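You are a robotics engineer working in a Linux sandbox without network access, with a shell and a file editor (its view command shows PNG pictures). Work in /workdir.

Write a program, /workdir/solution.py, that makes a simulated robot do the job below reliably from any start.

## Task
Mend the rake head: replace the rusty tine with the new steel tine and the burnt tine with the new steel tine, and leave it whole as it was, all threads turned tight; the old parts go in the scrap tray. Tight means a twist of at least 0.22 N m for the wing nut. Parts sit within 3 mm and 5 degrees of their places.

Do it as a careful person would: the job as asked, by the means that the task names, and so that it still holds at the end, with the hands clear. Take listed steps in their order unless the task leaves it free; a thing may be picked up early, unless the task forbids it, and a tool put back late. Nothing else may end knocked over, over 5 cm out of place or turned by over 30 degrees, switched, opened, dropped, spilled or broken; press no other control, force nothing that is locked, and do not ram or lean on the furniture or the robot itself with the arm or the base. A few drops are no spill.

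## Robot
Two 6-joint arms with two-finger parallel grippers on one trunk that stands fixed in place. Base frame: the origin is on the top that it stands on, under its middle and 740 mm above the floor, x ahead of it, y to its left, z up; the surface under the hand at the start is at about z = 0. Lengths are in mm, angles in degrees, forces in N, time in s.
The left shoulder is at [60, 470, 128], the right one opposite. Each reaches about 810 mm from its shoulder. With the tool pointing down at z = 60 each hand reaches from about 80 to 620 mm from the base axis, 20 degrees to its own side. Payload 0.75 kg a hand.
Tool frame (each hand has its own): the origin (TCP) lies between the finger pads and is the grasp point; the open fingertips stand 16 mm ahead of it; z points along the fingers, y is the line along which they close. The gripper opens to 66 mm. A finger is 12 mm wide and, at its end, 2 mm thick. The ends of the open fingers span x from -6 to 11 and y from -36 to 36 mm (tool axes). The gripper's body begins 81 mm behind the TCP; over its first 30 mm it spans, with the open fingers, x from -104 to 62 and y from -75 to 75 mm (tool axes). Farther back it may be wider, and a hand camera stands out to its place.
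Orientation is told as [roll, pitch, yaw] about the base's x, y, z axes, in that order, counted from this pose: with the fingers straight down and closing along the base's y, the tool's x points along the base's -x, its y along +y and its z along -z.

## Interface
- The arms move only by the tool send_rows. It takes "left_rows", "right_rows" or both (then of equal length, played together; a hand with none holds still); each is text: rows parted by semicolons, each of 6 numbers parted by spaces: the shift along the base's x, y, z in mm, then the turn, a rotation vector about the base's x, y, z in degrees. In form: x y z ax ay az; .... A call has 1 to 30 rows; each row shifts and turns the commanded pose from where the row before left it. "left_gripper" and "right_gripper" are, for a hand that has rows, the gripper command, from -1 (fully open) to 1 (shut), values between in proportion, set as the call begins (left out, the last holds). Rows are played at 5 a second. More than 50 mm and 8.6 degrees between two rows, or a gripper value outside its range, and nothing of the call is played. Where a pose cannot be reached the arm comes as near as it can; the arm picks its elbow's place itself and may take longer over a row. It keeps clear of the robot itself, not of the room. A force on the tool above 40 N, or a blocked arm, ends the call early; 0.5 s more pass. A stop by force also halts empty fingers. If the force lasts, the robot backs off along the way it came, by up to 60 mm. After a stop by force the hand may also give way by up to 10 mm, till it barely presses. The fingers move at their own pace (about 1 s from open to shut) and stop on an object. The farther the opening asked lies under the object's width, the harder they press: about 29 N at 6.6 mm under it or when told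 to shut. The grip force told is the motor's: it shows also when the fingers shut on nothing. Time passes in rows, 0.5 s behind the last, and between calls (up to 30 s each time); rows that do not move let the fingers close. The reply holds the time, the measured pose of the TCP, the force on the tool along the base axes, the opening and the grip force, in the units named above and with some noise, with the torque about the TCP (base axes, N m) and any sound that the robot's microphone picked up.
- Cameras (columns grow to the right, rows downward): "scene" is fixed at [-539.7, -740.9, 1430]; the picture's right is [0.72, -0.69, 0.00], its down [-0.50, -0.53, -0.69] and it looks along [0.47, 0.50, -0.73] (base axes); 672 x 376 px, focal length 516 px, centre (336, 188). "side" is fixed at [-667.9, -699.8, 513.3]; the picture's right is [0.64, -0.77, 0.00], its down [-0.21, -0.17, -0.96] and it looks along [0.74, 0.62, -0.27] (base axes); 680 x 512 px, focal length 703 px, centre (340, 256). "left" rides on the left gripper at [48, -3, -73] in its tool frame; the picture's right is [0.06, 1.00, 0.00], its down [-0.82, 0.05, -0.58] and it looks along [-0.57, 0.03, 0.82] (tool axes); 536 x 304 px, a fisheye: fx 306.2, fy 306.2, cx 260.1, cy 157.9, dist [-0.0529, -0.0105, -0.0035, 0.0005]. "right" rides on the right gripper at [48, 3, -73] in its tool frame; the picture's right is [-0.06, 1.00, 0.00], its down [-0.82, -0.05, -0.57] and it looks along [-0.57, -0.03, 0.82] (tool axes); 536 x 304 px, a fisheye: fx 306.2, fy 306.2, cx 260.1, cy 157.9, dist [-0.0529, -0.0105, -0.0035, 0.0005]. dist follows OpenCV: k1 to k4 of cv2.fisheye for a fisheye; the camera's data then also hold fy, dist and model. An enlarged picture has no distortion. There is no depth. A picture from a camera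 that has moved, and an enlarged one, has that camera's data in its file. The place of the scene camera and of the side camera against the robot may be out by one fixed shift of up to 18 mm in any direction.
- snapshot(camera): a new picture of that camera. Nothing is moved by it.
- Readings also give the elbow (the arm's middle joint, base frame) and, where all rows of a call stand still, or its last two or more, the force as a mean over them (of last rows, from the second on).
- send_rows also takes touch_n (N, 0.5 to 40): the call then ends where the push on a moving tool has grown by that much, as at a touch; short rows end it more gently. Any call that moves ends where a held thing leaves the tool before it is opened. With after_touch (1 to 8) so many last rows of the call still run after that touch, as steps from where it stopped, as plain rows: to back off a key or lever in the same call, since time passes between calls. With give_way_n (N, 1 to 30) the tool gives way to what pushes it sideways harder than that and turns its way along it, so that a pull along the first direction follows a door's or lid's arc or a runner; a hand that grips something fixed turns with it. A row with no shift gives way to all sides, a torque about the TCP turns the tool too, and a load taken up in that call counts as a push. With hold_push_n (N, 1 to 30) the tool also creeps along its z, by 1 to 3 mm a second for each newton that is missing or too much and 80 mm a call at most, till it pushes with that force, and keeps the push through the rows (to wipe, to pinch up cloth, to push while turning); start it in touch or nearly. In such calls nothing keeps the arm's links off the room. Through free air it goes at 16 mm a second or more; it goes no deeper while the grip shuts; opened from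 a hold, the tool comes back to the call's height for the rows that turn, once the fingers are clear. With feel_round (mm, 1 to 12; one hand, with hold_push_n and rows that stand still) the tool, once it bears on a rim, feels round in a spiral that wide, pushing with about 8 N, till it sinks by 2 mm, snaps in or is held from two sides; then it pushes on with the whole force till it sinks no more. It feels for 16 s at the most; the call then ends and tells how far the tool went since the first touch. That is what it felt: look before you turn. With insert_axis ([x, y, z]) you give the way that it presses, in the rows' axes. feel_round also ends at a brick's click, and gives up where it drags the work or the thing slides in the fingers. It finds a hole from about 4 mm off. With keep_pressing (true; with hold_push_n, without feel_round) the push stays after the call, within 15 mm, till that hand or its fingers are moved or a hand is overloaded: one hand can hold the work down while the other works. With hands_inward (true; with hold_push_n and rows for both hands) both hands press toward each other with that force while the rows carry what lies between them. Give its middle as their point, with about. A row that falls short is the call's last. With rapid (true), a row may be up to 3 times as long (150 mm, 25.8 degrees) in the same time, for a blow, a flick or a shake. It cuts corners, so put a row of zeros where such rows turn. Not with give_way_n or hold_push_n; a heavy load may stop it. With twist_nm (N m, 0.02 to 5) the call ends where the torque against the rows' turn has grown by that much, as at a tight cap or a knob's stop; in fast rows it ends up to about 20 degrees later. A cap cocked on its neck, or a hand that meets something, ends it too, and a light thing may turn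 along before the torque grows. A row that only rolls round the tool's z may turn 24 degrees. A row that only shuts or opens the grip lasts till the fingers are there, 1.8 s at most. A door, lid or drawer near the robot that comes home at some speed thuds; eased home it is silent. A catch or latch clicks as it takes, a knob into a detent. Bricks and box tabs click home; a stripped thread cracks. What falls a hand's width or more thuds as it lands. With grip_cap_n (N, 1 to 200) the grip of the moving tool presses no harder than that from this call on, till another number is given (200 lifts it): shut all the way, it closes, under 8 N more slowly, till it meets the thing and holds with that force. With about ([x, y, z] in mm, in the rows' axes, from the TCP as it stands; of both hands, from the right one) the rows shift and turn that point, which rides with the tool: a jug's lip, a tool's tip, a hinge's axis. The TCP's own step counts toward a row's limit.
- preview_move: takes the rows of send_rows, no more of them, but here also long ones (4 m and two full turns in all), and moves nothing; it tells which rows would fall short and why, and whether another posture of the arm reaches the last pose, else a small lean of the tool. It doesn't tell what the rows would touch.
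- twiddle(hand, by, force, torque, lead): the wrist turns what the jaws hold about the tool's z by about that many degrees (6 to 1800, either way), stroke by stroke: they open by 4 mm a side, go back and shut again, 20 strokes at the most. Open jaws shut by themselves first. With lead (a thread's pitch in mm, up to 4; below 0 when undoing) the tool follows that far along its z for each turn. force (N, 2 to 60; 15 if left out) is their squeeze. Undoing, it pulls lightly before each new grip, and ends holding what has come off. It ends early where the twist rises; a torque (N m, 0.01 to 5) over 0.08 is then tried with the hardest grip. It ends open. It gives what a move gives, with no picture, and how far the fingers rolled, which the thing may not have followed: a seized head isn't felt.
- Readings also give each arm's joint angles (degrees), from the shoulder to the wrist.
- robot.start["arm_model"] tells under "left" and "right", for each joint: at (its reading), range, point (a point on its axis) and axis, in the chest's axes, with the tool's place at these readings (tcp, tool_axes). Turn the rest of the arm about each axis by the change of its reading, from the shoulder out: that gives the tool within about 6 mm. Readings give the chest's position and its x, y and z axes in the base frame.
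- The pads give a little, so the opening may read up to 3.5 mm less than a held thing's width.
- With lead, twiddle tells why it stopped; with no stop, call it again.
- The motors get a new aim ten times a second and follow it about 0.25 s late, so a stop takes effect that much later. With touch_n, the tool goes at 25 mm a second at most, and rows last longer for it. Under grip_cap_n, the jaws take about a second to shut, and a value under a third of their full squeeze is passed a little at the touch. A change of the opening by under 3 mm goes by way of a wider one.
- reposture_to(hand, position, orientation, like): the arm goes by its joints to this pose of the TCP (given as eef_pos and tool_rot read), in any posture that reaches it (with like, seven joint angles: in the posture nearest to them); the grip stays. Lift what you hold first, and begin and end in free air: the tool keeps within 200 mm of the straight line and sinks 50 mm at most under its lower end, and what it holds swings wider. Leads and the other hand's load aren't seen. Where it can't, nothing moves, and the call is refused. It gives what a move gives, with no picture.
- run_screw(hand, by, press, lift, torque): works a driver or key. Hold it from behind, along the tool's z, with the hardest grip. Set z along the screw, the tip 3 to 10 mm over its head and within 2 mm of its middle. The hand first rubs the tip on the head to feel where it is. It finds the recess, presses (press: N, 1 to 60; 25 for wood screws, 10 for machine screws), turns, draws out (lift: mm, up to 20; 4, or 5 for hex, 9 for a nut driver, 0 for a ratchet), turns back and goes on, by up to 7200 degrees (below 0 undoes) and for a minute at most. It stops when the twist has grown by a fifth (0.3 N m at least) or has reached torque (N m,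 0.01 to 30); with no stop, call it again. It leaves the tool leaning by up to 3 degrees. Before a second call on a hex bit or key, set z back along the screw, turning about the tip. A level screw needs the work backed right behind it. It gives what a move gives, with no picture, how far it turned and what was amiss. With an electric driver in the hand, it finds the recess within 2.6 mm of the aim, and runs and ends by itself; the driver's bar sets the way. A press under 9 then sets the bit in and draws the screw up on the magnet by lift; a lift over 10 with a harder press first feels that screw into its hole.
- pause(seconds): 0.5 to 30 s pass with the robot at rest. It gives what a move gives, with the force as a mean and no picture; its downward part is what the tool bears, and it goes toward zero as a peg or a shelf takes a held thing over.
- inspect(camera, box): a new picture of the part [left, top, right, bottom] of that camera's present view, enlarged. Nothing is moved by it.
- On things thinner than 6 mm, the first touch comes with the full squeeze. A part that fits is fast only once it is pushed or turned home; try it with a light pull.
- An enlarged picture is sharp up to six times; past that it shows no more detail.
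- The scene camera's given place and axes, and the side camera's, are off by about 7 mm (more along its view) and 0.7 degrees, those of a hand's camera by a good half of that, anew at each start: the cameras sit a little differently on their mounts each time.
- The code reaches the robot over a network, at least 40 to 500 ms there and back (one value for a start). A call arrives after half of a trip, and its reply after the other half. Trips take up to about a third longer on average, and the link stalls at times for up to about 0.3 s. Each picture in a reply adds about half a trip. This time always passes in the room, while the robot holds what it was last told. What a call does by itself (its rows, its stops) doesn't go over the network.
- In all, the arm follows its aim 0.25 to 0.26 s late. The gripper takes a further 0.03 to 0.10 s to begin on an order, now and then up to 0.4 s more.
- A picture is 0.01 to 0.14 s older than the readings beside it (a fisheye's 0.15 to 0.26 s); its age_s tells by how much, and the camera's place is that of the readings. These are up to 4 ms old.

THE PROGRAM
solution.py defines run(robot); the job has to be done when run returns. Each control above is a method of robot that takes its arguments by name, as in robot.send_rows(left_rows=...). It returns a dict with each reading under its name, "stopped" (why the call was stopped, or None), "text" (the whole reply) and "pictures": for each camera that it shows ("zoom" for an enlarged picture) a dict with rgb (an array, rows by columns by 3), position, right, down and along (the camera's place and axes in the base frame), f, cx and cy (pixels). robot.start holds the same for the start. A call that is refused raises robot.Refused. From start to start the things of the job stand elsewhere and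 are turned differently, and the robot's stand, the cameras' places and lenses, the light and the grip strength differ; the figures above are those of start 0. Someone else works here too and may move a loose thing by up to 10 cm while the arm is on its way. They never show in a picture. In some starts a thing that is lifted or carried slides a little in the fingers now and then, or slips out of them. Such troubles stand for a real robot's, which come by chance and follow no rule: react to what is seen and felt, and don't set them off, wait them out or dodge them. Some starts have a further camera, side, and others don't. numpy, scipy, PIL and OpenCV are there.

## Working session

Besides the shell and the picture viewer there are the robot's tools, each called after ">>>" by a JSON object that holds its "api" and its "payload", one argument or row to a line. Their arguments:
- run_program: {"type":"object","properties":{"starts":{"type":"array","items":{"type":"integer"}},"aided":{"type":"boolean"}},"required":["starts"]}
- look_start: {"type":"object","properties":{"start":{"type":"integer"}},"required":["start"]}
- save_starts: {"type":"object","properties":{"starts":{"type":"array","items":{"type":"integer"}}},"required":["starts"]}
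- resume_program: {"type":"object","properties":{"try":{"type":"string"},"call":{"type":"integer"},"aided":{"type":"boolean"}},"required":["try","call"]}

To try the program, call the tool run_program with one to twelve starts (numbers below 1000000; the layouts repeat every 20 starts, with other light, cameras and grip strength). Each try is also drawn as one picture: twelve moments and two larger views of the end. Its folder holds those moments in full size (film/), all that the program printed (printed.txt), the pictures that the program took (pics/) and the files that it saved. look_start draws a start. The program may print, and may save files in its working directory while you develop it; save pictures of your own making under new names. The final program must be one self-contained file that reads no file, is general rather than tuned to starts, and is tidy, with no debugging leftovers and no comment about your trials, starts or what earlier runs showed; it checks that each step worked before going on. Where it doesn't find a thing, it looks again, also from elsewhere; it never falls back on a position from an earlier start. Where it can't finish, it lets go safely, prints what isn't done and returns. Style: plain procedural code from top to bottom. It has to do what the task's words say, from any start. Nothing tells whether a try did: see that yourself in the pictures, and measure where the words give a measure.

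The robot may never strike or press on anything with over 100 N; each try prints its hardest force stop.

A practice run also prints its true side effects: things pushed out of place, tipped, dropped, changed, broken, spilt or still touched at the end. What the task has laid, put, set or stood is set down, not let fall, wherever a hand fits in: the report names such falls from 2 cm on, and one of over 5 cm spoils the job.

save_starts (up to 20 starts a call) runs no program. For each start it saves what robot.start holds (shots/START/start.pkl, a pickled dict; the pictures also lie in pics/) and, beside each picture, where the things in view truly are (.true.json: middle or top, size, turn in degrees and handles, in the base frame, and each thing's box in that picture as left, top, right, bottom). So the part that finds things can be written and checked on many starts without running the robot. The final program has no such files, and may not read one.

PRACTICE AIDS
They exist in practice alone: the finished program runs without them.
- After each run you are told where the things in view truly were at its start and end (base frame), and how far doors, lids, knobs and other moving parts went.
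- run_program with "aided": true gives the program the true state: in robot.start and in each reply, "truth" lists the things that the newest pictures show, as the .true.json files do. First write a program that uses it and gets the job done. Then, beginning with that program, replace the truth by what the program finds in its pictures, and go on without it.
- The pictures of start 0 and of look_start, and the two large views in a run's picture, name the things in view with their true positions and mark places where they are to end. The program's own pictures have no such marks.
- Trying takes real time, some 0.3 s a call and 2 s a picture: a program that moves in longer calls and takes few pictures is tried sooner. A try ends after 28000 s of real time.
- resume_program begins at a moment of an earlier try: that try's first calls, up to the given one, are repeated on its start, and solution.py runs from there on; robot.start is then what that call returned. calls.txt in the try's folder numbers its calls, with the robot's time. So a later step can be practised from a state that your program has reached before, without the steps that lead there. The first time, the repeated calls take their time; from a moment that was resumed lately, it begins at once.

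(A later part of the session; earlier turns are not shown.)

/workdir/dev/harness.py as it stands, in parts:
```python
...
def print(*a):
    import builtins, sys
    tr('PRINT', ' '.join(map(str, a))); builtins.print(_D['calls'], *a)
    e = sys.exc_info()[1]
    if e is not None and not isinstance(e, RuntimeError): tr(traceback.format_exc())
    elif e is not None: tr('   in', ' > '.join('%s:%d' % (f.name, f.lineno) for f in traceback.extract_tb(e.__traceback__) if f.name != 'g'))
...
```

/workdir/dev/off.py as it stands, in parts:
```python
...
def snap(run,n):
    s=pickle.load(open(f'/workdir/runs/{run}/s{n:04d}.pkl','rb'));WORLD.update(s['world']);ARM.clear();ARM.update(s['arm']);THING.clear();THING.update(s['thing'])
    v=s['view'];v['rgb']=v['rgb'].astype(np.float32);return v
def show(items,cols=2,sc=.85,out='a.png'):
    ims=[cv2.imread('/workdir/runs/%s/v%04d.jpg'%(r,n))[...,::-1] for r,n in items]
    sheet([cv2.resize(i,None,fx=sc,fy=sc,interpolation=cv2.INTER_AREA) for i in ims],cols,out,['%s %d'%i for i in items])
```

```bash
cd /workdir; cat src/a_shapes.py src/b_model.py; cat dev/harness.py dev/ed.py dev/off.py
```

```text
# ---------------------------------------------------------------- the shapes of the things

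TABLE, GREEN, TAN, BROWN, RED, PINK, UNKNOWN = range(7)
CHROMA = np.array([[-.22, .22], [-.38, -.2], [.2, -.42], [.42, -.5], [.75, -.05], [.36, 0], [0, 0]])  # log R/G, log B/G

# What a small part looks like: its log brightness and chroma, how far each may be off,
# and the mixes of the log colours in all of which it stands out from what it lies on.
STEEL = (4.9, -.04, .03), (1.2, .2, .2), np.eye(3)
RUST = (4.6, .62, -.48), (.7, .3, .22), np.array([[1.5, -1, -.5]])
SOOT = (3.8, .1, .05), (.65, .45, .35), -np.eye(3)

STUDS = (-160, 0, 160)
TINE_HOLES = range(-180, 181, 40)
BEAM_TOP, STRIP_SEAT, NUT_SEAT, STUD_TOP = 108, 120, 134, 148
TINE_LENGTH, HEAD_HEIGHT = 97, 12
TRAY_FLOOR = 4
STRIP_HEIGHT, PITCH = 14, 1.25


def outline(corners, spacing, *more):
    """Samples (point, direction, and whatever more is given) along a line of corners."""
    rows = []
    for a, b in zip(np.array(corners[:-1], float), np.array(corners[1:], float)):
        count = max(1, round(norm(b - a) / spacing))
        rows += [[*a + (b - a) * (i + .5) / count, *unit(b - a), *more] for i in range(count)]
    return rows


def rectangle(x0, x1, y0, y1, z):
    return [(x0, y0, z), (x0, y1, z), (x1, y1, z), (x1, y0, z), (x0, y0, z)]


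def lathe(profile, rims):
    """The contour of a turned part, from its (radius, height) profile and the corners that show as rims.

    A sample shows while the cosine between its facing and the way to the eye is within its two bounds.
    """
    rows = []
    for i, ((r0, z0), (r1, z1)) in enumerate(zip(profile, profile[1:])):
        for angle in np.arange(0, 360, 10):
            turn = rot(UP * angle)
            facing = turn @ unit(np.array([z0 - z1, 0., r1 - r0]))
            rows += outline([turn @ (r0, 0, z0), turn @ (r1, 0, z1)], 1.5, *facing, -.07, .07)
            rows += [[*turn @ (profile[k][0], 0, profile[k][1]), *turn[:, 1], *facing, 0, 1]
                     for k in (i, i + 1) if rims.get(k) in (i, 'both')]
    return rows


def wings(profile, half):
    """The contour of two flat wings along y, from their (radius, height) profile and half thickness."""
    rows = []
    for side in (-1, 1):
        for x in (-half, half):
            rows += outline([(x, side * r, z) for r, z in profile], 1.2, np.sign(x), 0, 0, 0, 1)
        for (r0, z0), (r1, z1) in zip(profile, profile[1:]):
            corners = [(-half, side * r0, z0), (-half, side * r1, z1), (half, side * r1, z1), (half, side * r0, z0)]
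            rows += outline(corners + corners[:1], 1.5, *unit(np.array([0., side * (z0 - z1), r1 - r0])), .1, 1)
    return rows


def mirrored(boxes):
    return [box for k, x0, x1, y0, y1, z0, z1 in boxes
            for box in ((k, x0, x1, y0, y1, z0, z1), (k, x0, x1, -y1, -y0, z0, z1))]


def shape(boxes, contour=(), **more):
    """Boxes are (colour, x0, x1, y0, y1, z0, z1); those of a known colour give edges. A shape may also have

    patches: flat faces (colour, x0, x1, y0, y1, z) by which it is told from afar;
    shows: the score from which it counts as seen;  grip: the opening that is read while it is held;
    rests: its poses when it lies along y on a level surface;  waists: the heights at which it can be pinched;
    footprint: half the width and length of the streak that it makes then, and how far its fringe goes.
    """
    edges, hull = [], []
    for colour, x0, x1, y0, y1, z0, z1 in boxes:
        if colour != UNKNOWN:
            posts = [[(x, y, z0), (x, y, z1)] for x in (x0, x1) for y in (y0, y1)]
            for corners in posts + [rectangle(x0, x1, y0, y1, z) for z in (z0, z1)]:
                edges += outline(corners, 3.5, 0)
        hull += [(x, y, z) for x in np.linspace(x0, x1, 2 + int(x1 - x0) // 20)
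                 for y in np.linspace(y0, y1, 2 + int(y1 - y0) // 20) for z in np.linspace(z0, z1, 2 + int(z1 - z0) // 30)]
    return dict(more, boxes=np.array(boxes, float), edges=np.array(edges), hull=np.array(hull), contour=np.array(contour))


STAND = shape([(BROWN, -45, 45, -250, 250, 0, 12), (BROWN, 45, 154, -25, 25, 0, 12),
               (UNKNOWN, 126, 156, -27, 27, 12, 100)]
              + mirrored([(BROWN, -34.6, 34.6, 197.4, 235.3, 12, 80), (BROWN, -34.6, -21, 197.4, 235.3, 80, 99.6),
                          (BROWN, 21, 34.6, 197.4, 235.3, 80, 99.6), (BROWN, -21, 21, 221, 235.3, 80, 99.6)]),
              patches=[(GREEN, -15, 15, -205, 205, NUT_SEAT), (GREEN, 20, 150, -13, 13, 102)], shows=.45)
RAKE = shape([(TAN, -20, 20, -220, 220, 80, BEAM_TOP), (UNKNOWN, 20, 152, -14, 14, 80, BEAM_TOP)]
             + [(UNKNOWN, -4, 4, y - 4, y + 4, BEAM_TOP, STUD_TOP) for y in STUDS]
             + [(UNKNOWN, -6.5, 6.5, y - 6.5, y + 6.5, BEAM_TOP, STRIP_SEAT - .1) for y in TINE_HOLES]
             + [(UNKNOWN, -4, 4, y - 4, y + 4, 23, 80) for y in TINE_HOLES]
             + mirrored([(UNKNOWN, x, x + 18, 118 - 1.15 * x, 144 - 1.15 * x, 89, 99) for x in range(20, 110, 18)]))
STRIP = shape([(GREEN, -15, 15, -205, 205, 0, STRIP_HEIGHT)], patches=[(GREEN, -15, 15, -205, 205, 10)], shows=.6)
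STRIP_END = shape([(GREEN, -15, 15, -45, 160, 0, STRIP_HEIGHT)], grip=29)
BLOCK = shape([(BROWN, -45, 45, -50, 50, 0, 70)], patches=[(BROWN, -50, 50, -52, 52, 35)], shows=.64)
TRAY = shape(mirrored([(UNKNOWN, -73, 73, 73, 78, 0, 30)]) + [(UNKNOWN, x, x + 5, -78, 78, 0, 30) for x in (-73, 68)],
             patches=[(RED, -76, 76, -80, 80, 16)], shows=.55)
HAND = shape([(UNKNOWN, -24, 24, -80, 80, -106, -72), (UNKNOWN, -36, 36, -54, 54, -108, -91), (UNKNOWN, 20, 66, -14, 14, -103, -71),
              (UNKNOWN, -116, -30, -27, 27, -144, -87), (UNKNOWN, -40, 40, -40, 40, -200, -100)])
TRUNK = shape([(UNKNOWN, -46, 46, -46, 46, 0, 75), (UNKNOWN, -25, 25, -25, 25, 75, 700)]
              + mirrored([(UNKNOWN, -45, 165, 365, 575, 0, 70), (UNKNOWN, -10, 130, 400, 540, 70, 250)]))
NUT = shape([(UNKNOWN, -8.5, 8.5, -8.5, 8.5, 0, 11), (UNKNOWN, -2.2, 2.2, -20, 20, 2, 21)],
            lathe([(4.6, 10.7), (8.1, 10.4), (8.4, 9.7), (8.4, 0), (4.6, 0)], {0: 0, 1: 0, 3: 'both', 4: 3})
            + wings([(6.5, 10.7), (12.1, 20), (17, 21), (20, 17.6), (19.6, 10.8), (14, 3.8), (8.3, 2.2)], 2.15),
            shows=.42, grip=37.3, waists=[10], footprint=(5, 15, 9),
            rests=[upright((0, 0, 0), yaw) @ rest for yaw in (0, 180, 25, 205, -25, 155) for rest in (
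                frame(), frame((0, 0, 21), rot((0, 180, 0))), frame((-10, 0, 12.5), rot((0, 120, 0))),
                *[frame((-10, 0, 8.4), rot((0, 90, 0)) @ rot(UP * roll)) for roll in (-18, 18)])])
TINE = shape([(UNKNOWN, -6.5, 6.5, -6.5, 6.5, -HEAD_HEIGHT, 0), (UNKNOWN, -3.5, 3.5, -3.5, 3.5, -TINE_LENGTH, -HEAD_HEIGHT)],
             lathe([(5.5, 0), (6.5, -1), (6.5, -12)], {0: 0, 2: 1}) + lathe([(3.5, -22), (3.5, -81), (1.2, -97)], {2: 1}),
             shows=.36, grip=11.5, waists=[-7, -30, -55, -80], footprint=(3, 44, 5),
             rests=[upright((0, 0, 0), yaw) @ frame((0, y, 7), rot((-87.5, 0, 0))) for y in (43, 35, 51) for yaw in (0, 180)])
STRIP_HOLE = shape([], lathe([(4.6, 0), (6, 0)], {0: 0}), shows=.42)
BEAM_HOLE = shape([], lathe([(4, 0), (6, 0)], {0: 0}), shows=.42)
STUD = shape([], lathe([(2.8, 0), (2.9, 0), (4, -1.5), (4, -14)], {0: 0}), shows=.42)


def lowest(form, pose):
    return apply(pose, form['contour'][:, :3])[:, 2].min()


def fingers(opening):
    """The fingers as stepped boxes, and the outline of their dark tips with the step in brightness across it."""
    rows, y = [], opening / 2 - .19
    for side in (-1, 1):
        for corners, spacing in (([(7.5, y, 16), (0, y, 16.1)], .5), ([(-1.8, y + .2, 14.1), (-12.26, y + 3.2, -14)], 2),
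                                 ([(12.8, y + 10.7, -4), (9, y + 3.85, 13.7)], 2)):
            rows += outline([(x, side * across, z) for x, across, z in corners], spacing, -side * .5)
    steps = [(UNKNOWN, -1.5 - .37 * b, 9 + .215 * b, y - .5 + .1 * a, y + 3.5 + .39 * b, 16.5 - b, 16.5 - a)
             for a, b in ((0, 4), (4, 10), (10, 18), (18, 28), (28, 40), (40, 52), (52, 64))]
    return shape(mirrored(steps + [(UNKNOWN, -30, 29, y + 2, y + 36, -81, -47)]), tips=np.array(rows))


# ---------------------------------------------------------------- the arms and the filter

JOINT_OFFSET = [1.5, 1.5, 1.5, 2.5, 2.5, 4]  # spread of each reading's fixed error
JOINT_FLEX = [0, .8, .8, .4, .5, 0]          # ... of its error under the arm's weight
JOINT_DRIFT = [.1, .12, .15, .2, .2, .25]    # ... of what changes from posture to posture
JOINT_PLAY = [.1, .05, .05, .1, .1, .15]     # ... of what changes with the way it last turned

# The friction model of an arm: each joint's dead band, its fixed sag, its sag under weight, and a drift of the aim.
FRICTION_GUESS = [.22, .55, .4, .1, .12, .25] + [0] * 6 + [0, 1.15, .8, .3, 0, 0] + [0] * 3
FRICTION_SPREAD = [.08, .2, .12, .05, .1, .08] + [.1, .2, .2, .1, .2, .2] + [0, .4, .5, .5, 1, 0] + [1.5] * 3
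FRICTION_DRIFT = [.005] * 6 + [.014] * 6 + [0] * 6 + [.15] * 3


def kinematics(hand, angles):
    """The tool's pose at these angles, and the twist that one degree of each joint gives."""
    arm, pose, twists = ARM[hand], np.eye(4), []
    for axis, point, angle in zip(arm['axes'], arm['points'], angles - arm['zero']):
        direction, turn = pose[:3, :3] @ axis, rot(axis * angle)
        twists.append([*skew(apply(pose, point)) @ direction * RAD, *direction])
        pose = pose @ frame(point - turn @ point, turn)
    return pose @ arm['tool'], np.array(twists).T


def jacobian(twists, point):
    return np.vstack([twists[:3] - skew(point) @ twists[3:] * RAD, twists[3:]])


def angles_for(hand, goal, angles):
    """The joint angles near the given ones that put the tool at the goal, or None."""
    for _ in range(25):
        pose, twists = kinematics(hand, angles)
        error = gap(pose, goal)
        if np.abs(error).max() < .005:
            return angles
        step = np.linalg.lstsq(jacobian(twists, pose[:3, 3]), error, rcond=None)[0]
        angles = angles + step * min(1, 15 / np.abs(step).max())
    return None


def levers(hand, angles):
    """How hard the hand's weight turns each joint, as a share of the most it can."""
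    pose, twists = kinematics(hand, angles)
    return jacobian(twists, apply(pose, (0, 0, -100)))[2] / RAD / 500


def misreading(hand, angles):
    """The matrix that turns an arm's part of the state into the errors of its joint readings."""
    return np.hstack([np.eye(6), np.eye(6), np.diag(levers(hand, angles)), np.diag(ARM[hand]['heading'])])


def joint_errors(hand, angles):
    return misreading(hand, angles) @ WORLD['state'][ARM[hand]['slot']]


def new_slot(spread):
    start = len(WORLD['state'])
    WORLD['state'] = np.r_[WORLD['state'], np.zeros(len(spread))]
    WORLD['cov'] = block_diag(WORLD['cov'], np.diag(np.square(spread)))
    return np.arange(start, start + len(spread))


def note(name, form, on, pose, spread=0):
    """Notes a thing afresh at a pose on its carrier (None: the table), known to within a spread."""
    slot = THING[name]['slot'] if name in THING else new_slot(np.zeros(6))
    WORLD['state'][slot] = WORLD['cov'][slot] = WORLD['cov'][:, slot] = 0
    THING[name] = dict(shape=form, on=on, pose=pose, slot=slot)
    loosen(name, spread)


def loosen(name, spread):
    slot = THING[name]['slot']
    WORLD['cov'][slot, slot] += np.square(spread)


def unsettle(hand, millimetres):
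    """Makes the filter less sure of where a hand truly is."""
    slot = ARM[hand]['slot'][:6]
    WORLD['cov'][slot, slot] += np.square(JOINT_DRIFT) * millimetres ** 2


def put(name, on, pose):
    """Notes a known thing on a carrier, at a pose in the base frame."""
    note(name, THING[name]['shape'], on, inverse(pose_of(on)) @ pose)


def lose(name):
    """Notes that a thing has to be searched for, beginning where it was last."""
    put(name, None, pose_of(name))
    THING[name]['lost'] = True


def whereabouts(name):
    return 'lost' if 'lost' in THING[name] else THING[name]['on'] or 'table'


def locate(name):
    """The true pose of a hand or a thing, and the twist that each number of the state gives it."""
    state = WORLD['state']
    if name is None:
        return np.eye(4), np.zeros((6, len(state)))
    if name in HANDS:
        arm, effect = ARM[name], np.zeros((6, len(state)))
        matrix = misreading(name, arm['angles'])
        pose, twists = kinematics(name, arm['angles'] + matrix @ state[arm['slot']])
        effect[:, arm['slot']] = twists @ matrix
        return pose, effect
    thing = THING[name]
    pose, effect = locate(thing['on'])
    offset = state[thing['slot']]
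    pose = pose @ thing['pose'] @ frame(offset[:3], rot(offset[3:]))
    turn = pose[:3, :3]
    effect[:, thing['slot']] += np.block([[turn, skew(pose[:3, 3]) @ turn * RAD], [0 * turn, turn]])
    return pose, effect


def pose_of(name):
    return locate(name)[0]


def memory():
    """All that the filter believes now, for recall."""
    return WORLD['state'].copy(), WORLD['cov'].copy(), {name: dict(thing) for name, thing in THING.items()}


def recall(belief):
    WORLD['state'], WORLD['cov'] = belief[0].copy(), belief[1].copy()
    THING.clear()
    THING.update({name: dict(thing) for name, thing in belief[2].items()})


def set_read_pose(hand, pose, guess):
    """Takes in a new reading of a tool's pose; the farther it went, the less its drift is known."""
    arm = ARM[hand]
    angles = angles_for(hand, pose, guess)
    angles = guess if angles is None else angles
    moved = angles - arm['angles']
    arm['heading'] = np.clip(arm['heading'] + moved / .15, -1, 1)
    kept, slot = np.exp(-norm(moved * [1, 1, 1, .5, .5, .1]) / 60), arm['slot'][:6]
    WORLD['state'][slot] *= kept
    WORLD['cov'][slot] *= kept
    WORLD['cov'][:, slot] *= kept
    WORLD['cov'][slot, slot] += (1 - kept ** 2) * np.square(JOINT_DRIFT)
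    arm['angles'] = angles


def read_pose(reading, hand):
    turn = Rotation.from_euler('xyz', reading[hand + '_tool_rot'], degrees=True).as_matrix()
    return frame(reading[hand + '_eef_pos'], turn @ DOWN)


def camera_pose(picture):
    return frame(picture['position'], squared_up(np.column_stack([picture[k] for k in ('right', 'down', 'along')])))


def reading_of(hand, name):
    return WORLD['reading'][hand + '_' + name]


def gripping(hand):
    return reading_of(hand, 'grasp_force') > 3


def take_reading(reading):
    WORLD['reading'] = reading
    for hand in HANDS:
        set_read_pose(hand, read_pose(reading, hand), np.array(reading_of(hand, 'joint angles'))[JOINTS])
        THING[hand + ' fingers']['shape'] = fingers(reading_of(hand, 'gripper_width'))


def set_up(robot):
    start = robot.start
    WORLD.update(robot=robot, reading=start, finds=[], grasps=[], state=np.zeros(0), cov=np.zeros((0, 0)))
    ARM.clear()
    THING.clear()
    chest = frame(start['chest position'], squared_up(np.transpose(start['chest axes'])))
    for hand in HANDS:
        model, pose, picture = start['arm_model'][hand], read_pose(start, hand), start['pictures'][hand]
        axes, points, zero, limits = (np.array(model[k], float)[JOINTS] for k in ('axis', 'point', 'at', 'range'))
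        ARM[hand] = dict(
            axes=unit(axes) @ chest[:3, :3].T, points=apply(chest, points), zero=zero, limits=limits,
            tool=chest @ frame(model['tcp'], squared_up(np.transpose(model['tool_axes']))),
            angles=zero, heading=np.zeros(6), lens=lens_of(picture), mount=inverse(pose) @ camera_pose(picture),
            command=pose, slot=new_slot(JOINT_DRIFT + JOINT_OFFSET + JOINT_FLEX + JOINT_PLAY))
        mount = ARM[hand]['mount']
        note(hand + ' mount', shape([]), hand, frame(mount[:3, 3]), [4, 4, 6, .5, .5, .5])
        note(hand + ' camera', shape([]), hand + ' mount', frame(rotation=mount[:3, :3]))
        note(hand + ' body', HAND, hand, frame())
        note(hand + ' fingers', fingers(66), hand, frame())
    note('trunk', TRUNK, None, frame())
    take_reading(start)
    for hand in HANDS:
        realign(hand)




# ======================= development harness =======================
import os, pickle, time, traceback, functools
np.set_printoptions(suppress=True, linewidth=220, precision=2)
_T = open('trace.txt', 'w', buffering=1); _D = dict(depth=0, calls=0, log=[], step=0, skip=0, t0=time.time(), pic=0)
def _f(v):
    if isinstance(v, np.ndarray) and v.shape == (4, 4): return '<%.1f %.1f %.1f y%.1f t%.1f>' % (*v[:3, 3], yaw_of(v), min(tilt_of(v), 180 - tilt_of(v)))
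    if isinstance(v, dict): return 'view%s' % v.get('n', '') if 'rgb' in v else ' '.join(k[0] + _f(x) for k, x in v.items())
    if isinstance(v, float): return '%.2f' % v
    if isinstance(v, (list, tuple)): return '[%s]' % ','.join(map(_f, v)) if len(v) < 8 else '[%d]' % len(v)
    return str(v)[:90]
def tr(*a): _T.write('%4d ' % _D['calls'] + ' ' * _D['depth'] + ' '.join(x if isinstance(x, str) else _f(x) for x in a) + '\n')
class _Proxy:
    def __init__(s, r): s.r = r; s.start = r.start; s.Refused = r.Refused
    def __getattr__(s, n):
        def f(**k):
            r = getattr(s.r, n)(**k); _D['calls'] += 1
            _D['log'].append(dict(name=n, args=k, n=_D['calls'], r={a: b for a, b in r.items() if a not in ('pictures',)}))
            if r.get('stopped'): tr('STOP', r['stopped'][:110])
            for key in r:
                if 'sound' in key or 'heard' in key or 'microphone' in key: tr('SOUND', key, str(r[key]))
            return r
        return f
def _overlay(v, form=None, T=None, col=(255, 0, 255)):
    im = v.get('im')
    if im is None: im = v['im'] = cv2.resize(v['rgb'].clip(0, 255).astype(np.uint8), None, fx=v['sc'], fy=v['sc'], interpolation=cv2.INTER_CUBIC)
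    def dot(p, col): q = np.round((p + .5) * v['sc'] - .5).astype(int).clip(-9, 9999); cv2.rectangle(im, tuple(q.tolist()), tuple(q.tolist()), col, -1)
    if form is None:
        for n, (local, normal, seen, found, reach) in v.get('matches', {}).items():
            px = project(v, apply(pose_of(n), local))
            for p, f, e in zip(px, found, np.abs(((seen - px) * normal).sum(1))): dot(p, (0, 255, 0) if f and e < 1.5 else (255, 255, 0) if f else (255, 0, 0))
    else:
        c = form['contour']; P = apply(T, c[:, :3]); f = (c[:, 6:9] @ T[:3, :3].T * unit(v['pose'][:3, 3] - P)).sum(1)
        for p in project(v, P[(f > c[:, 9]) & (f < c[:, 10])]): dot(p, col)
    cv2.imwrite('v%04d.jpg' % v['n'], im[..., ::-1], [1, 88])
_SH = ('STAND', 'RAKE', 'STRIP', 'STRIP_END', 'NUT', 'TINE', 'BLOCK', 'TRAY', 'HAND', 'TRUNK', 'STUD', 'STRIP_HOLE', 'BEAM_HOLE')
for _n in _SH: globals()[_n]['label'] = _n
def _state(): return dict(world={k: v for k, v in WORLD.items() if k != 'robot'}, arm=ARM, thing=THING)
def _wrap(name, after=None, quiet=False):
    f = globals().get(name)
    if f is None: return
    def g(*a, **k):
        if not quiet: tr(name, *a, *['%s=%s' % (x, _f(y)) for x, y in k.items()])
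        pre = pose_of(a[0]['hand']) if name == 'fit' else None
        _D['depth'] += 1
        try: r = f(*a, **k)
        finally: _D['depth'] -= 1
        if after: after(r, a, k, pre)
        return r
    g.__name__ = name; globals()[name] = g
def _a_take(r, a, k, pre):
    r['n'] = _D['calls']; r['sc'] = 2 if r['dist'] is not None else 1
    pickle.dump(dict(_state(), view=dict(r, rgb=r['rgb'].astype(np.uint8))), open('s%04d.pkl' % r['n'], 'wb'))
def _a_fit(r, a, k, pre):
    v = a[0]; tr('fit', v, r, gap(pre, pose_of(v['hand'])), ' '.join('%s %.2f' % (n, s) for n, s in v['share'].items())); _overlay(v)
def _a_pin(r, a, k, pre): _D.setdefault('pins', []).append((float(r[0]), r[1], a[2]))
def _a_spot(r, a, k, pre):
    pins = _D.pop('pins', []); best = max(pins, key=lambda p: p[0])
    tr('spot', a[0], a[1]['label'], 'FOUND' if r is not None else 'NONE', '%.2f of %d' % (best[0], len(pins)), best[1], 'shift', (inverse(best[2]) @ best[1])[:3, 3], rotvec((inverse(best[2]) @ best[1])[:3, :3]))
    _overlay(a[0], a[1], best[1], (255, 0, 255) if r is not None else (0, 0, 255))
def _a_see(r, a, k, pre):
    p = THING[a[1]]['pose']
    if r and THING[a[1]]['on'] in HANDS: tr('  held', p[:3, 3], rotvec(p[:3, :3] @ DOWN), 'pitch %.1f' % pitch_of(p))
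def print(*a):
    import builtins, sys
    tr('PRINT', ' '.join(map(str, a))); builtins.print(_D['calls'], *a)
    e = sys.exc_info()[1]
    if e is not None and not isinstance(e, RuntimeError): tr(traceback.format_exc())
    elif e is not None: tr('   in', ' > '.join('%s:%d' % (f.name, f.lineno) for f in traceback.extract_tb(e.__traceback__) if f.name != 'g'))
def _hs(h): return 'F%s Tz%.2f w%.1f' % (np.array(reading_of(h, 'force')), reading_of(h, 'wrist_torque')[2], reading_of(h, 'gripper_width'))
def _a_go(r, a, k, pre):
    goals = {a[0]: a[1]} if isinstance(a[0], str) else [x for x in a if isinstance(x, dict)][-1]
    for h, goal in goals.items(): tr(' = off', gap(goal, pose_of(h)), _hs(h))
def _a_follow(r, a, k, pre):
    _D['log'][-1]['follow'] = {h: dict(err=p[-1] - true_angles(h), lag=lag_of(h), fric=friction(h, ARM[h]['angles']), free=k.get('free'), n=len(p)) for h, p in a[0].items()}
_wrap('take', _a_take, True); _wrap('fit', _a_fit, True); _wrap('pinpoint', _a_pin, True); _wrap('spot', _a_spot, True); _wrap('see', _a_see, True); _wrap('share_in', lambda r, a, k, pre: tr('share_in', a[0], a[1], float(r)), True); _wrap('follow', _a_follow, True)
for _n in ('move', 'settle', 'travel'): _wrap(_n, _a_go)
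_wrap('roll', lambda r, a, k, pre: tr('roll', _f(a[1]), pose_of(a[0]), _hs(a[0])), True)
_wrap('grip', lambda r, a, k, pre: [tr('grip', _f(a[0]), pose_of(h), _hs(h)) for h in a[1:]], True)
_wrap('head_colours', lambda r, a, k, pre: tr('colours', ' '.join('%d:%.0f/%.2f' % (y, c.mean(), chroma(c) @ (1, -1)) for y, c in r.items())), True)
_wrap('feel_down', lambda r, a, k, pre: tr('  felt', str(r)))
for _n in 'realign fish_out lower_and_release straighten_tine thread_strip rise_clear regain_footing unscrew lift_nut park_nut pick_up_nut slip_nut_over run_down tighten pick_up_strip lay_strip_down draw_tine pick_up_tine lay_tine_down insert_tine see_tray'.split(): _wrap(_n)
_wrap('tighten', lambda r, a, k, pre: tr('  tight', str(r)), True)
_wrap('stroke', lambda r, a, k, pre: tr('  nut height %.2f' % nut_height(a[1])), True)
_st = streaks
def streaks(v, *a):
    r = list(_st(v, *a)); tr('streaks', v, *['%.2f%s' % (s, _f(p)) for s, p in r]); _overlay(v); return r
_wrap('examine', lambda r, a, k, pre: tr('  examined', a[0], r if r is not None else 'None'), True)
_wrap('choose_grasp', lambda r, a, k, pre: tr('choice', a[2], *(r or ['None'])), True)
_wrap('search', lambda r, a, k, pre: tr('search', a[1], r if r is not None else 'None'), True)
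def _top(name):
    f = globals().get(name)
    if f is None: return
    def g(*a, **k):
        if _D['depth']: return f(*a, **k)
        _D['step'] += 1
        if _D['step'] <= _D['skip']: return _D['results'][_D['step']]
        tr('==== step', _D['step'], a[0].__name__, *a[1:], 'clock %.0f' % WORLD['reading']['clock'], 'real %.0f' % (time.time() - _D['t0'])); _D['depth'] += 1
        try: r = f(*a, **k)
        finally: _D['depth'] -= 1
        _D.setdefault('results', {})[_D['step']] = r
        pickle.dump(dict(_state(), step=_D['step'], calls=_D['calls'], results=_D['results']), open('ck%02d_%d.pkl' % (_D['step'], _D['calls']), 'wb'))
        return r
    globals()[name] = g
for _n in TOP: _top(_n)
_run, _set_up = run, set_up
def set_up(robot):
    if RESUME is None: return _set_up(robot)
    c = pickle.load(open(RESUME, 'rb')); WORLD.update(c['world'], robot=robot); ARM.update(c['arm']); THING.update(c['thing'])
    _D.update(skip=c['step'], calls=c['calls'], results=c['results'])
    for n, t in THING.items():
        if 'label' in t['shape']: t['shape'] = globals()[t['shape']['label']]
def run(robot):
    try:
        _run(_Proxy(robot))
        if 'extra' in globals(): extra()
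    except Exception:
        tr(traceback.format_exc()); print(traceback.format_exc().splitlines()[-1])
    finally:
        tr('END real %.0f' % (time.time() - _D['t0'])); pickle.dump(_D['log'], open('log.pkl', 'wb'))
def sub(p,old,new):
    s=open(p).read();assert s.count(old)==1,(p,old,s.count(old));open(p,'w').write(s.replace(old,new))
def between(p,a,b,new):
    s=open(p).read();assert s.count(a)==1,(a,s.count(a));i=s.index(a);j=s.index(b,i) if b else len(s);open(p,'w').write(s[:i]+new+s[j:])
S,M,C,D,E,F,G,H,Y=['/workdir/src/'+n+'.py' for n in 'a_shapes b_model c_sight d_move e_bearings f_nuts g_strip h_tines y_run'.split()]
"offline helpers: load the program's parts and old pictures"
import sys,glob,json,pickle,types,time
for _f in sorted(glob.glob('/workdir/src/[a-y]*.py')): exec(compile(open(_f).read(),_f,'exec'))
np.set_printoptions(suppress=True,linewidth=200,precision=2)
def loadpic(f):
    c=json.load(open(f[:-4]+'.json'));c['rgb']=cv2.imread(f)[...,::-1].copy();return c
def begin(st):
    s=pickle.load(open(f'/workdir/shots/{st}/start.pkl','rb'));set_up(types.SimpleNamespace(start=s,Refused=KeyError,reposture_to=lambda **k:s));return s
def oldpics(d):
    L=pickle.load(open(d+'/log.pkl','rb'));fs=[f for f in sorted(glob.glob(d+'/pics/*.png')) if '000_' not in f]
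    E=[e for e in L if e['r']['pics']];assert len(E)==len(fs),(len(E),len(fs))
    return [(f,e['args'].get('camera'),e['last']) for f,e in zip(fs,E)]
def oldview(f,h,r):
    WORLD['reading']=r;set_read_pose(h,read_pose(r,h),np.array(r[h+'_joint angles'])[JOINTS]);return view_of(h,loadpic(f))
def ortho(v,T,z,half,step=.1,gain=1.3):
    g=np.arange(-half,half+1e-6,step);P=np.stack(np.broadcast_arrays(g[:,None],g[None,:],z),-1)
    im=(sample(v['rgb'],project(v,apply(T,P)))*gain).clip(0,255).astype(np.uint8).copy()
    for k in range(-int(half)//5*5,int(half)+1,5):
        i=int(round((k+half)/step))
        if 0<=i<len(g): im[i,::6]=(255,255,0) if k else (255,0,0);im[::6,i]=(255,255,0) if k else (255,0,0)
    return im
def overlay(v,sc=1,names=None):
    im=cv2.resize(v['rgb'].clip(0,255).astype(np.uint8),None,fx=sc,fy=sc,interpolation=cv2.INTER_CUBIC)
    for n,(local,normal,seen,found,reach) in v.get('matches',{}).items():
        px=project(v,apply(pose_of(n),local));e=np.abs(((seen-px)*normal).sum(1))
        for p,f,ee in zip(px,found,e):
            q=np.round((p+.5)*sc-.5).astype(int)
            cv2.rectangle(im,tuple(q.tolist()),tuple((q+(sc>1 or v['dist'] is None)).tolist()),(0,255,0) if f and ee<1.5 else (255,255,0) if f else (255,0,0),-1)
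    return im
def sheet(ims,cols,out,labels=None):
    h=max(i.shape[0] for i in ims);w=max(i.shape[1] for i in ims);W=np.zeros((h*((len(ims)+cols-1)//cols),w*cols,3),np.uint8)
    for k,i in enumerate(ims):
        i=i.copy()
        if labels: cv2.putText(i,str(labels[k]),(2,12),0,.42,(255,255,0),1,cv2.LINE_AA)
        W[k//cols*h:k//cols*h+i.shape[0],k%cols*w:k%cols*w+i.shape[1]]=i
    cv2.imwrite('/workdir/pics/'+out,W[...,::-1])
def contour_on(im,v,name,col=(255,255,0),sc=1):
    T=pose_of(name);c=THING[name]['shape']['contour'];P=apply(T,c[:,:3]);f=(c[:,6:9]@T[:3,:3].T*unit(v['pose'][:3,3]-P)).sum(1)
    for p in project(v,P[(f>c[:,9])&(f<c[:,10])]):
        q=np.round((p+.5)*sc-.5).astype(int);cv2.rectangle(im,tuple(q.tolist()),tuple((q+1).tolist()),col,-1)
    return im
def snap(run,n):
    s=pickle.load(open(f'/workdir/runs/{run}/s{n:04d}.pkl','rb'));WORLD.update(s['world']);ARM.clear();ARM.update(s['arm']);THING.clear();THING.update(s['thing'])
    v=s['view'];v['rgb']=v['rgb'].astype(np.float32);return v
def show(items,cols=2,sc=.85,out='a.png'):
    ims=[cv2.imread('/workdir/runs/%s/v%04d.jpg'%(r,n))[...,::-1] for r,n in items]
    sheet([cv2.resize(i,None,fx=sc,fy=sc,interpolation=cv2.INTER_AREA) for i in ims],cols,out,['%s %d'%i for i in items])
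```

```bash
cd /workdir; for r in 146 160 165 174; do echo "== $r"; grep -E "TESTDROP|streaks|examined|spot .*(TINE|NUT) .* of (6|30) " runs/024_start$r/trace.txt | grep -B3 "examined.*None" | cut -c1-190 | grep -E -A2 "streaks view[0-9]+ 0\.[6-9]" | head -60; done
```

```text
== 146
 169   streaks view169 0.79<136.0 240.0 0.0 y90.0 t0.0>
 170   spot view170 TINE NONE 0.46 of 6 <86.6 244.5 8.4 y8.6 t89.0> shift [ 4.51 -1.46 -1.55] [-1.63  1.98 -5.14]
 170    examined [166. 242.   0.] None
 172  streaks view172 0.71<130.0 240.0 0.0 y90.0 t0.0>
 174   streaks view174 0.86<120.0 240.0 0.0 y90.0 t0.0> 0.31<166.0 236.0 0.0 y78.0 t0.0>
 175   spot view175 TINE NONE 0.44 of 6 <86.9 243.5 8.2 y27.6 t88.0> shift [ 3.47 -1.24 -1.84] [-0.59  1.93 -3.53]
 175    examined [130. 240.   0.] None
--
 212  streaks view212 0.70<116.0 236.0 0.0 y90.0 t0.0> 0.33<70.0 240.0 0.0 y78.0 t0.0>
 214   streaks view214 0.85<114.0 234.0 0.0 y90.0 t0.0>
 215   spot view215 TINE NONE 0.42 of 6 <68.8 235.7 8.0 y15.9 t88.1> shift [ 1.66 -1.25 -5.74] [-0.53 -0.37 -6.96]
 215    examined [116. 236.   0.] None
 217   streaks view217 0.89<114.0 234.0 0.0 y90.0 t0.0> 0.34<68.0 238.0 0.0 y78.0 t0.0>
 218   spot view218 TINE NONE 0.43 of 6 <68.0 236.7 6.7 y9.7 t88.7> shift [2.74 0.41 2.95] [-1.22 -0.1  -7.43]
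 218    examined [ 70. 240.   0.] None
--
 224   streaks view224 0.85<122.0 234.0 0.0 y90.0 t0.0>
 225   spot view225 TINE NONE 0.40 of 6 <68.5 236.4 6.4 y9.8 t89.3> shift [2.36 0.68 2.48] [-1.8   0.16 -3.96]
 225    examined [148. 234.   0.] None
== 160
  37  streaks view37 0.61<210.0 250.0 0.0 y60.0 t0.0>
  39   streaks view39 0.81<202.0 252.0 0.0 y60.0 t0.0> 0.36<158.0 272.0 0.0 y72.0 t0.0>
  40   spot view40 TINE NONE 0.47 of 6 <160.6 276.5 5.4 y-22.8 t89.0> shift [ 0.52  1.43 -3.01] [-1.37 -1.94 -9.99]
  40    examined [210. 250.   0.] None
--
 224  streaks view224 0.77<248.0 182.0 0.0 y-0.0 t0.0>
 226  streaks view226 0.74<324.0 384.0 0.0 y90.0 t0.0>
 228   streaks view228 0.78<252.0 172.0 0.0 y-0.0 t0.0>
 228    examined [324. 384.   0.] None
--
--
 241  streaks view241 0.61<312.0 380.0 0.0 y90.0 t0.0>
 243   streaks view243
 243    examined [312. 380.   0.] None
--
 284  streaks view284 0.63<252.0 184.0 0.0 y6.0 t0.0>
 286  streaks view286 0.66<326.0 388.0 0.0 y90.0 t0.0> 0.40<266.0 -142.0 0.0 y168.0 t0.0>
 288   streaks view288 0.83<256.0 184.0 0.0 y6.0 t0.0> 0.31<256.0 230.0 0.0 y174.0 t0.0>
 288    examined [326. 388.   0.] None
--
 331  streaks view331 0.81<252.0 186.0 0.0 y6.0 t0.0>
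 333  streaks view333 0.67<324.0 388.0 0.0 y90.0 t0.0> 0.33<268.0 -136.0 0.0 y174.0 t0.0>
 335   streaks view335 0.83<256.0 182.0 0.0 y6.0 t0.0> 0.32<256.0 228.0 0.0 y174.0 t0.0> 0.31<256.0 136.0 0.0 y174.0 t0.0>
 335    examined [324. 388.   0.] None
== 165
== 174
 231  streaks view231 0.74<158.0 160.0 0.0 y36.0 t0.0> 0.60<224.0 418.0 0.0 y144.0 t0.0> 0.33<188.0 474.0 0.0 y-0.0 t0.0>
 233   streaks view233 0.79<158.0 160.0 0.0 y36.0 t0.0>
 234   spot view234 NUT NONE 0.47 of 30 <152.5 154.6 11.8 y36.4 t58.0> shift [-0.6  -1.14  2.36] [-0.14  1.96 -0.48]
 234    examined [158. 160.   0.] None
 236   streaks view236 0.61<154.0 162.0 0.0 y18.0 t0.0>
 236    examined [224. 418.   0.] None
 238  streaks view238 0.57<186.0 158.0 0.0 y18.0 t0.0>
 240   streaks view240 0.87<158.0 158.0 0.0 y36.0 t0.0>
 241   spot view241 NUT NONE 0.47 of 30 <152.3 153.8 11.9 y36.4 t58.2> shift [-0.98 -0.04  2.85] [ 0.26  1.78 -1.15]
 241    examined [186. 158.   0.] None
--
 249  streaks view249 0.72<268.0 420.0 0.0 y90.0 t0.0>
 251   streaks view251 0.35<196.0 164.0 0.0 y144.0 t0.0>
 251    examined [268. 420.   0.] None
 253  streaks view253 0.74<158.0 166.0 0.0 y-0.0 t0.0>
 255   streaks view255 0.62<154.0 164.0 0.0 y18.0 t0.0>
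 256   spot view256 NUT NONE 0.46 of 30 <152.9 154.7 15.6 y36.1 t59.4> shift [-4.1  -6.01  0.95] [4.91 0.46 5.37]
 256    examined [158. 166.   0.] None
--
 261  streaks view261 0.70<284.0 418.0 0.0 y18.0 t0.0> 0.65<162.0 154.0 0.0 y72.0 t0.0>
 263   streaks view263 0.36<156.0 160.0 0.0 y-0.0 t0.0>
 263    examined [162. 154.   0.] None
--
 268  streaks view268 0.60<194.0 132.0 0.0 y-0.0 t0.0>
 271   streaks view271 0.84<158.0 158.0 0.0 y36.0 t0.0>
 272   spot view272 NUT NONE 0.47 of 30 <152.2 153.4 12.7 y36.6 t58.1> shift [-1.51 -0.33  2.18] [-0.17  1.92 -0.9 ]
 272    examined [194. 132.   0.] None
--
 277  streaks view277 0.74<192.0 70.0 0.0 y144.0 t0.0>
 280   streaks view280 0.76<160.0 154.0 0.0 y54.0 t0.0> 0.53<214.0 414.0 0.0 y144.0 t0.0>
 280    examined [192.  70.   0.] None
--
--
 301  streaks view301 0.66<154.0 160.0 0.0 y18.0 t0.0> 0.43<222.0 416.0 0.0 y144.0 t0.0>
 303   streaks view303 0.78<158.0 154.0 0.0 y54.0 t0.0>
 304   spot view304 NUT NONE 0.48 of 30 <150.4 152.7 11.9 y36.2 t58.0> shift [-0.84  2.53  2.69] [-5.77  1.94 -4.3 ]
 304    examined [154. 160.   0.] None
--
 308   streaks view308 0.86<156.0 158.0 0.0 y36.0 t0.0>
 309   spot view309 NUT NONE 0.46 of 30 <150.2 153.1 12.9 y36.0 t58.0> shift [-1.52 -0.58  1.89] [ 0.65  2.01 -1.12]
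 309    examined [184. 152.   0.] None
--
 317   streaks view317 0.65<150.0 166.0 0.0 y-0.0 t0.0>
 317    examined [216. 416.   0.] None
 319  streaks view319 0.57<272.0 420.0 0.0 y90.0 t0.0>
--
 323  streaks view323 0.66<156.0 168.0 0.0 y-0.0 t0.0>
 325   streaks view325 0.71<154.0 164.0 0.0 y18.0 t0.0>
 326   spot view326 NUT NONE 0.46 of 30 <150.3 155.1 15.8 y35.8 t59.2> shift [-3.5  -3.99 -0.57] [5.14 0.71 5.54]
 326    examined [156. 168.   0.] None
--
 331  streaks view331 0.74<282.0 418.0 0.0 y18.0 t0.0> 0.56<160.0 154.0 0.0 y72.0 t0.0>
 333   streaks view333 0.55<156.0 160.0 0.0 y-0.0 t0.0>
 334   spot view334 NUT NONE 0.44 of 30 <151.3 153.7 11.3 y35.6 t56.3> shift [-0.5  -3.67  3.27] [-9.4   3.76 -4.99]
--
 343  streaks view343 0.71<190.0 76.0 0.0 y162.0 t0.0>
 346   streaks view346 0.81<158.0 154.0 0.0 y54.0 t0.0> 0.41<210.0 412.0 0.0 y162.0 t0.0>
 346    examined [190.  76.   0.] None
--
```

```bash
cd /workdir/dev; python3 -c "
from off import *
show([('024_start146',169),('024_start146',170),('024_start146',214),('024_start146',215),('024_start160',39),('024_start160',40),('024_start174',240),('024_start174',241)],cols=4,sc=.45)
for r,n in (('024_start146',170),('024_start146',215),('024_start160',40)):
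    v=snap(r,n);print(v['size'],v['pose'][:3,3])
"; grep -E "streaks|spot .*(TINE|NUT).* of (6|30) |examined" ../runs/02[34]_start*/trace.txt | grep -B2 "examined" | grep -B1 -E "spot" | grep -v "^--" | cut -d: -f2- | awk '{ if ($2=="streaks") s=$4; else print s, $4, $5, $6, $9,$10,$11}' | sort | uniq | head -100
```

```text
[536 536] [ 72.56 237.43 296.9 ]
[536 536] [ 10.93 234.77 295.96]
[536 536] [114.97 259.98 291.42]
0.55<156.0 NUT NONE 0.44 <151.3 153.7 11.3
0.62<154.0 NUT NONE 0.46 <152.9 154.7 15.6
0.66<258.0 TINE FOUND 0.78 <261.2 232.2 5.0
0.67<148.0 NUT FOUND 0.54 <150.8 -80.2 19.5
0.67<74.0 NUT FOUND 0.57 <74.1 244.4 0.6
0.68<108.0 NUT FOUND 0.57 <110.3 -111.9 15.7
0.68<184.0 TINE FOUND 0.57 <173.2 209.4 8.3
0.68<242.0 NUT FOUND 0.64 <239.7 -196.1 1.3
0.68<258.0 TINE FOUND 0.74 <255.6 223.3 5.5
0.68<76.0 NUT FOUND 0.56 <75.1 248.6 0.6
0.70<120.0 NUT FOUND 0.56 <123.0 237.3 16.1
0.70<186.0 TINE FOUND 0.59 <177.2 344.7 7.1
0.70<190.0 NUT FOUND 0.60 <191.9 258.4 17.0
0.70<254.0 TINE FOUND 0.79 <258.5 223.0 4.3
0.71<154.0 NUT NONE 0.46 <150.3 155.1 15.8
0.72<150.0 NUT FOUND 0.54 <151.2 -79.5 18.8
0.75<226.0 TINE FOUND 0.54 <208.1 148.6 7.2
0.76<202.0 TINE FOUND 0.54 <195.1 347.6 2.7
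0.78<158.0 NUT NONE 0.48 <150.4 152.7 11.9
0.78<184.0 TINE FOUND 0.59 <185.3 213.4 10.3
0.78<194.0 TINE FOUND 0.61 <196.1 208.7 9.6
0.79<136.0 TINE NONE 0.46 <86.6 244.5 8.4
0.79<158.0 NUT NONE 0.47 <152.5 154.6 11.8
0.79<200.0 TINE FOUND 0.52 <161.5 275.0 4.2
0.80<202.0 TINE FOUND 0.54 <193.9 347.1 6.9
0.80<254.0 TINE FOUND 0.70 <257.0 135.1 4.4
0.80<258.0 TINE FOUND 0.67 <261.9 137.7 5.5
0.81<192.0 NUT FOUND 0.63 <190.0 248.9 -0.7
0.81<202.0 TINE NONE 0.47 <160.6 276.5 5.4
0.82<202.0 TINE FOUND 0.66 <193.7 350.0 8.0
0.82<256.0 TINE FOUND 0.68 <261.3 136.9 4.4
0.83<190.0 TINE FOUND 0.66 <180.6 273.4 7.2
0.83<200.0 TINE FOUND 0.65 <192.6 345.8 8.5
0.83<202.0 TINE FOUND 0.66 <193.7 344.9 9.0
0.83<250.0 TINE FOUND 0.70 <254.6 136.0 9.7
0.83<252.0 TINE FOUND 0.71 <255.6 135.5 7.5
0.84<158.0 NUT NONE 0.47 <152.2 153.4 12.7
0.84<252.0 TINE FOUND 0.68 <256.6 135.0 6.2
0.84<252.0 TINE FOUND 0.71 <257.0 135.5 8.0
0.85<114.0 TINE NONE 0.42 <68.8 235.7 8.0
0.85<122.0 TINE NONE 0.40 <68.5 236.4 6.4
0.85<256.0 TINE FOUND 0.67 <261.2 137.3 8.2
0.86<120.0 TINE NONE 0.44 <86.9 243.5 8.2
0.86<156.0 NUT NONE 0.46 <150.2 153.1 12.9
0.86<200.0 TINE FOUND 0.63 <192.1 350.8 7.2
0.86<252.0 TINE FOUND 0.71 <256.6 137.0 8.5
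0.86<252.0 TINE FOUND 0.72 <257.3 136.2 7.6
0.87<100.0 NUT FOUND 0.55 <106.2 -155.0 9.4
0.87<158.0 NUT NONE 0.47 <152.3 153.8 11.9
0.87<200.0 TINE FOUND 0.63 <192.4 350.9 7.3
0.87<200.0 TINE FOUND 0.64 <192.5 350.6 7.7
0.87<250.0 TINE FOUND 0.71 <255.1 136.3 9.2
0.87<252.0 TINE FOUND 0.71 <256.6 137.0 9.3
0.88<252.0 TINE FOUND 0.70 <256.3 135.5 9.1
0.88<252.0 TINE FOUND 0.72 <256.5 136.3 8.7
0.88<254.0 TINE FOUND 0.70 <259.7 138.6 9.6
0.88<254.0 TINE FOUND 0.71 <260.8 137.7 8.0
0.89<114.0 TINE NONE 0.43 <68.0 236.7 6.7
0.89<116.0 TINE FOUND 0.57 <69.1 235.7 7.7
0.89<132.0 TINE FOUND 0.60 <86.6 242.9 8.9
0.89<194.0 TINE FOUND 0.65 <194.9 101.9 8.7
0.89<200.0 TINE FOUND 0.65 <191.9 351.1 8.3
0.89<202.0 TINE FOUND 0.65 <202.9 143.9 6.2
0.89<204.0 TINE FOUND 0.65 <193.9 345.9 9.5
0.89<254.0 TINE FOUND 0.71 <260.1 137.9 8.9
0.89<256.0 TINE FOUND 0.70 <260.5 138.3 8.4
0.89<54.0 TINE FOUND 0.57 <55.7 -86.8 6.6
0.89<74.0 TINE FOUND 0.54 <74.2 239.2 6.5
0.90<200.0 TINE FOUND 0.66 <192.2 348.6 9.2
0.90<200.0 TINE FOUND 0.66 <192.6 346.0 9.6
0.91<74.0 TINE FOUND 0.53 <72.8 197.2 6.5
0.92<70.0 TINE FOUND 0.54 <70.3 271.6 7.8
0.92<74.0 NUT FOUND 0.57 <80.3 246.8 8.2
0.93<256.0 TINE FOUND 0.71 <261.3 137.7 8.8
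0.93<44.0 TINE FOUND 0.52 <44.4 -247.0 8.5
0.95<106.0 NUT FOUND 0.51 <104.9 -171.3 15.0
0.95<106.0 NUT FOUND 0.51 <105.5 -171.0 14.0
0.96<68.0 NUT FOUND 0.62 <74.3 245.6 13.9
0.97<106.0 NUT FOUND 0.52 <104.3 -171.0 13.1
0.98<192.0 NUT FOUND 0.49 <185.9 242.1 14.1
0.98<56.0 NUT FOUND 0.63 <63.3 246.6 14.6
0.99<102.0 NUT FOUND 0.52 <102.1 -157.4 14.6
1.00<56.0 NUT FOUND 0.64 <63.2 245.9 14.1
```

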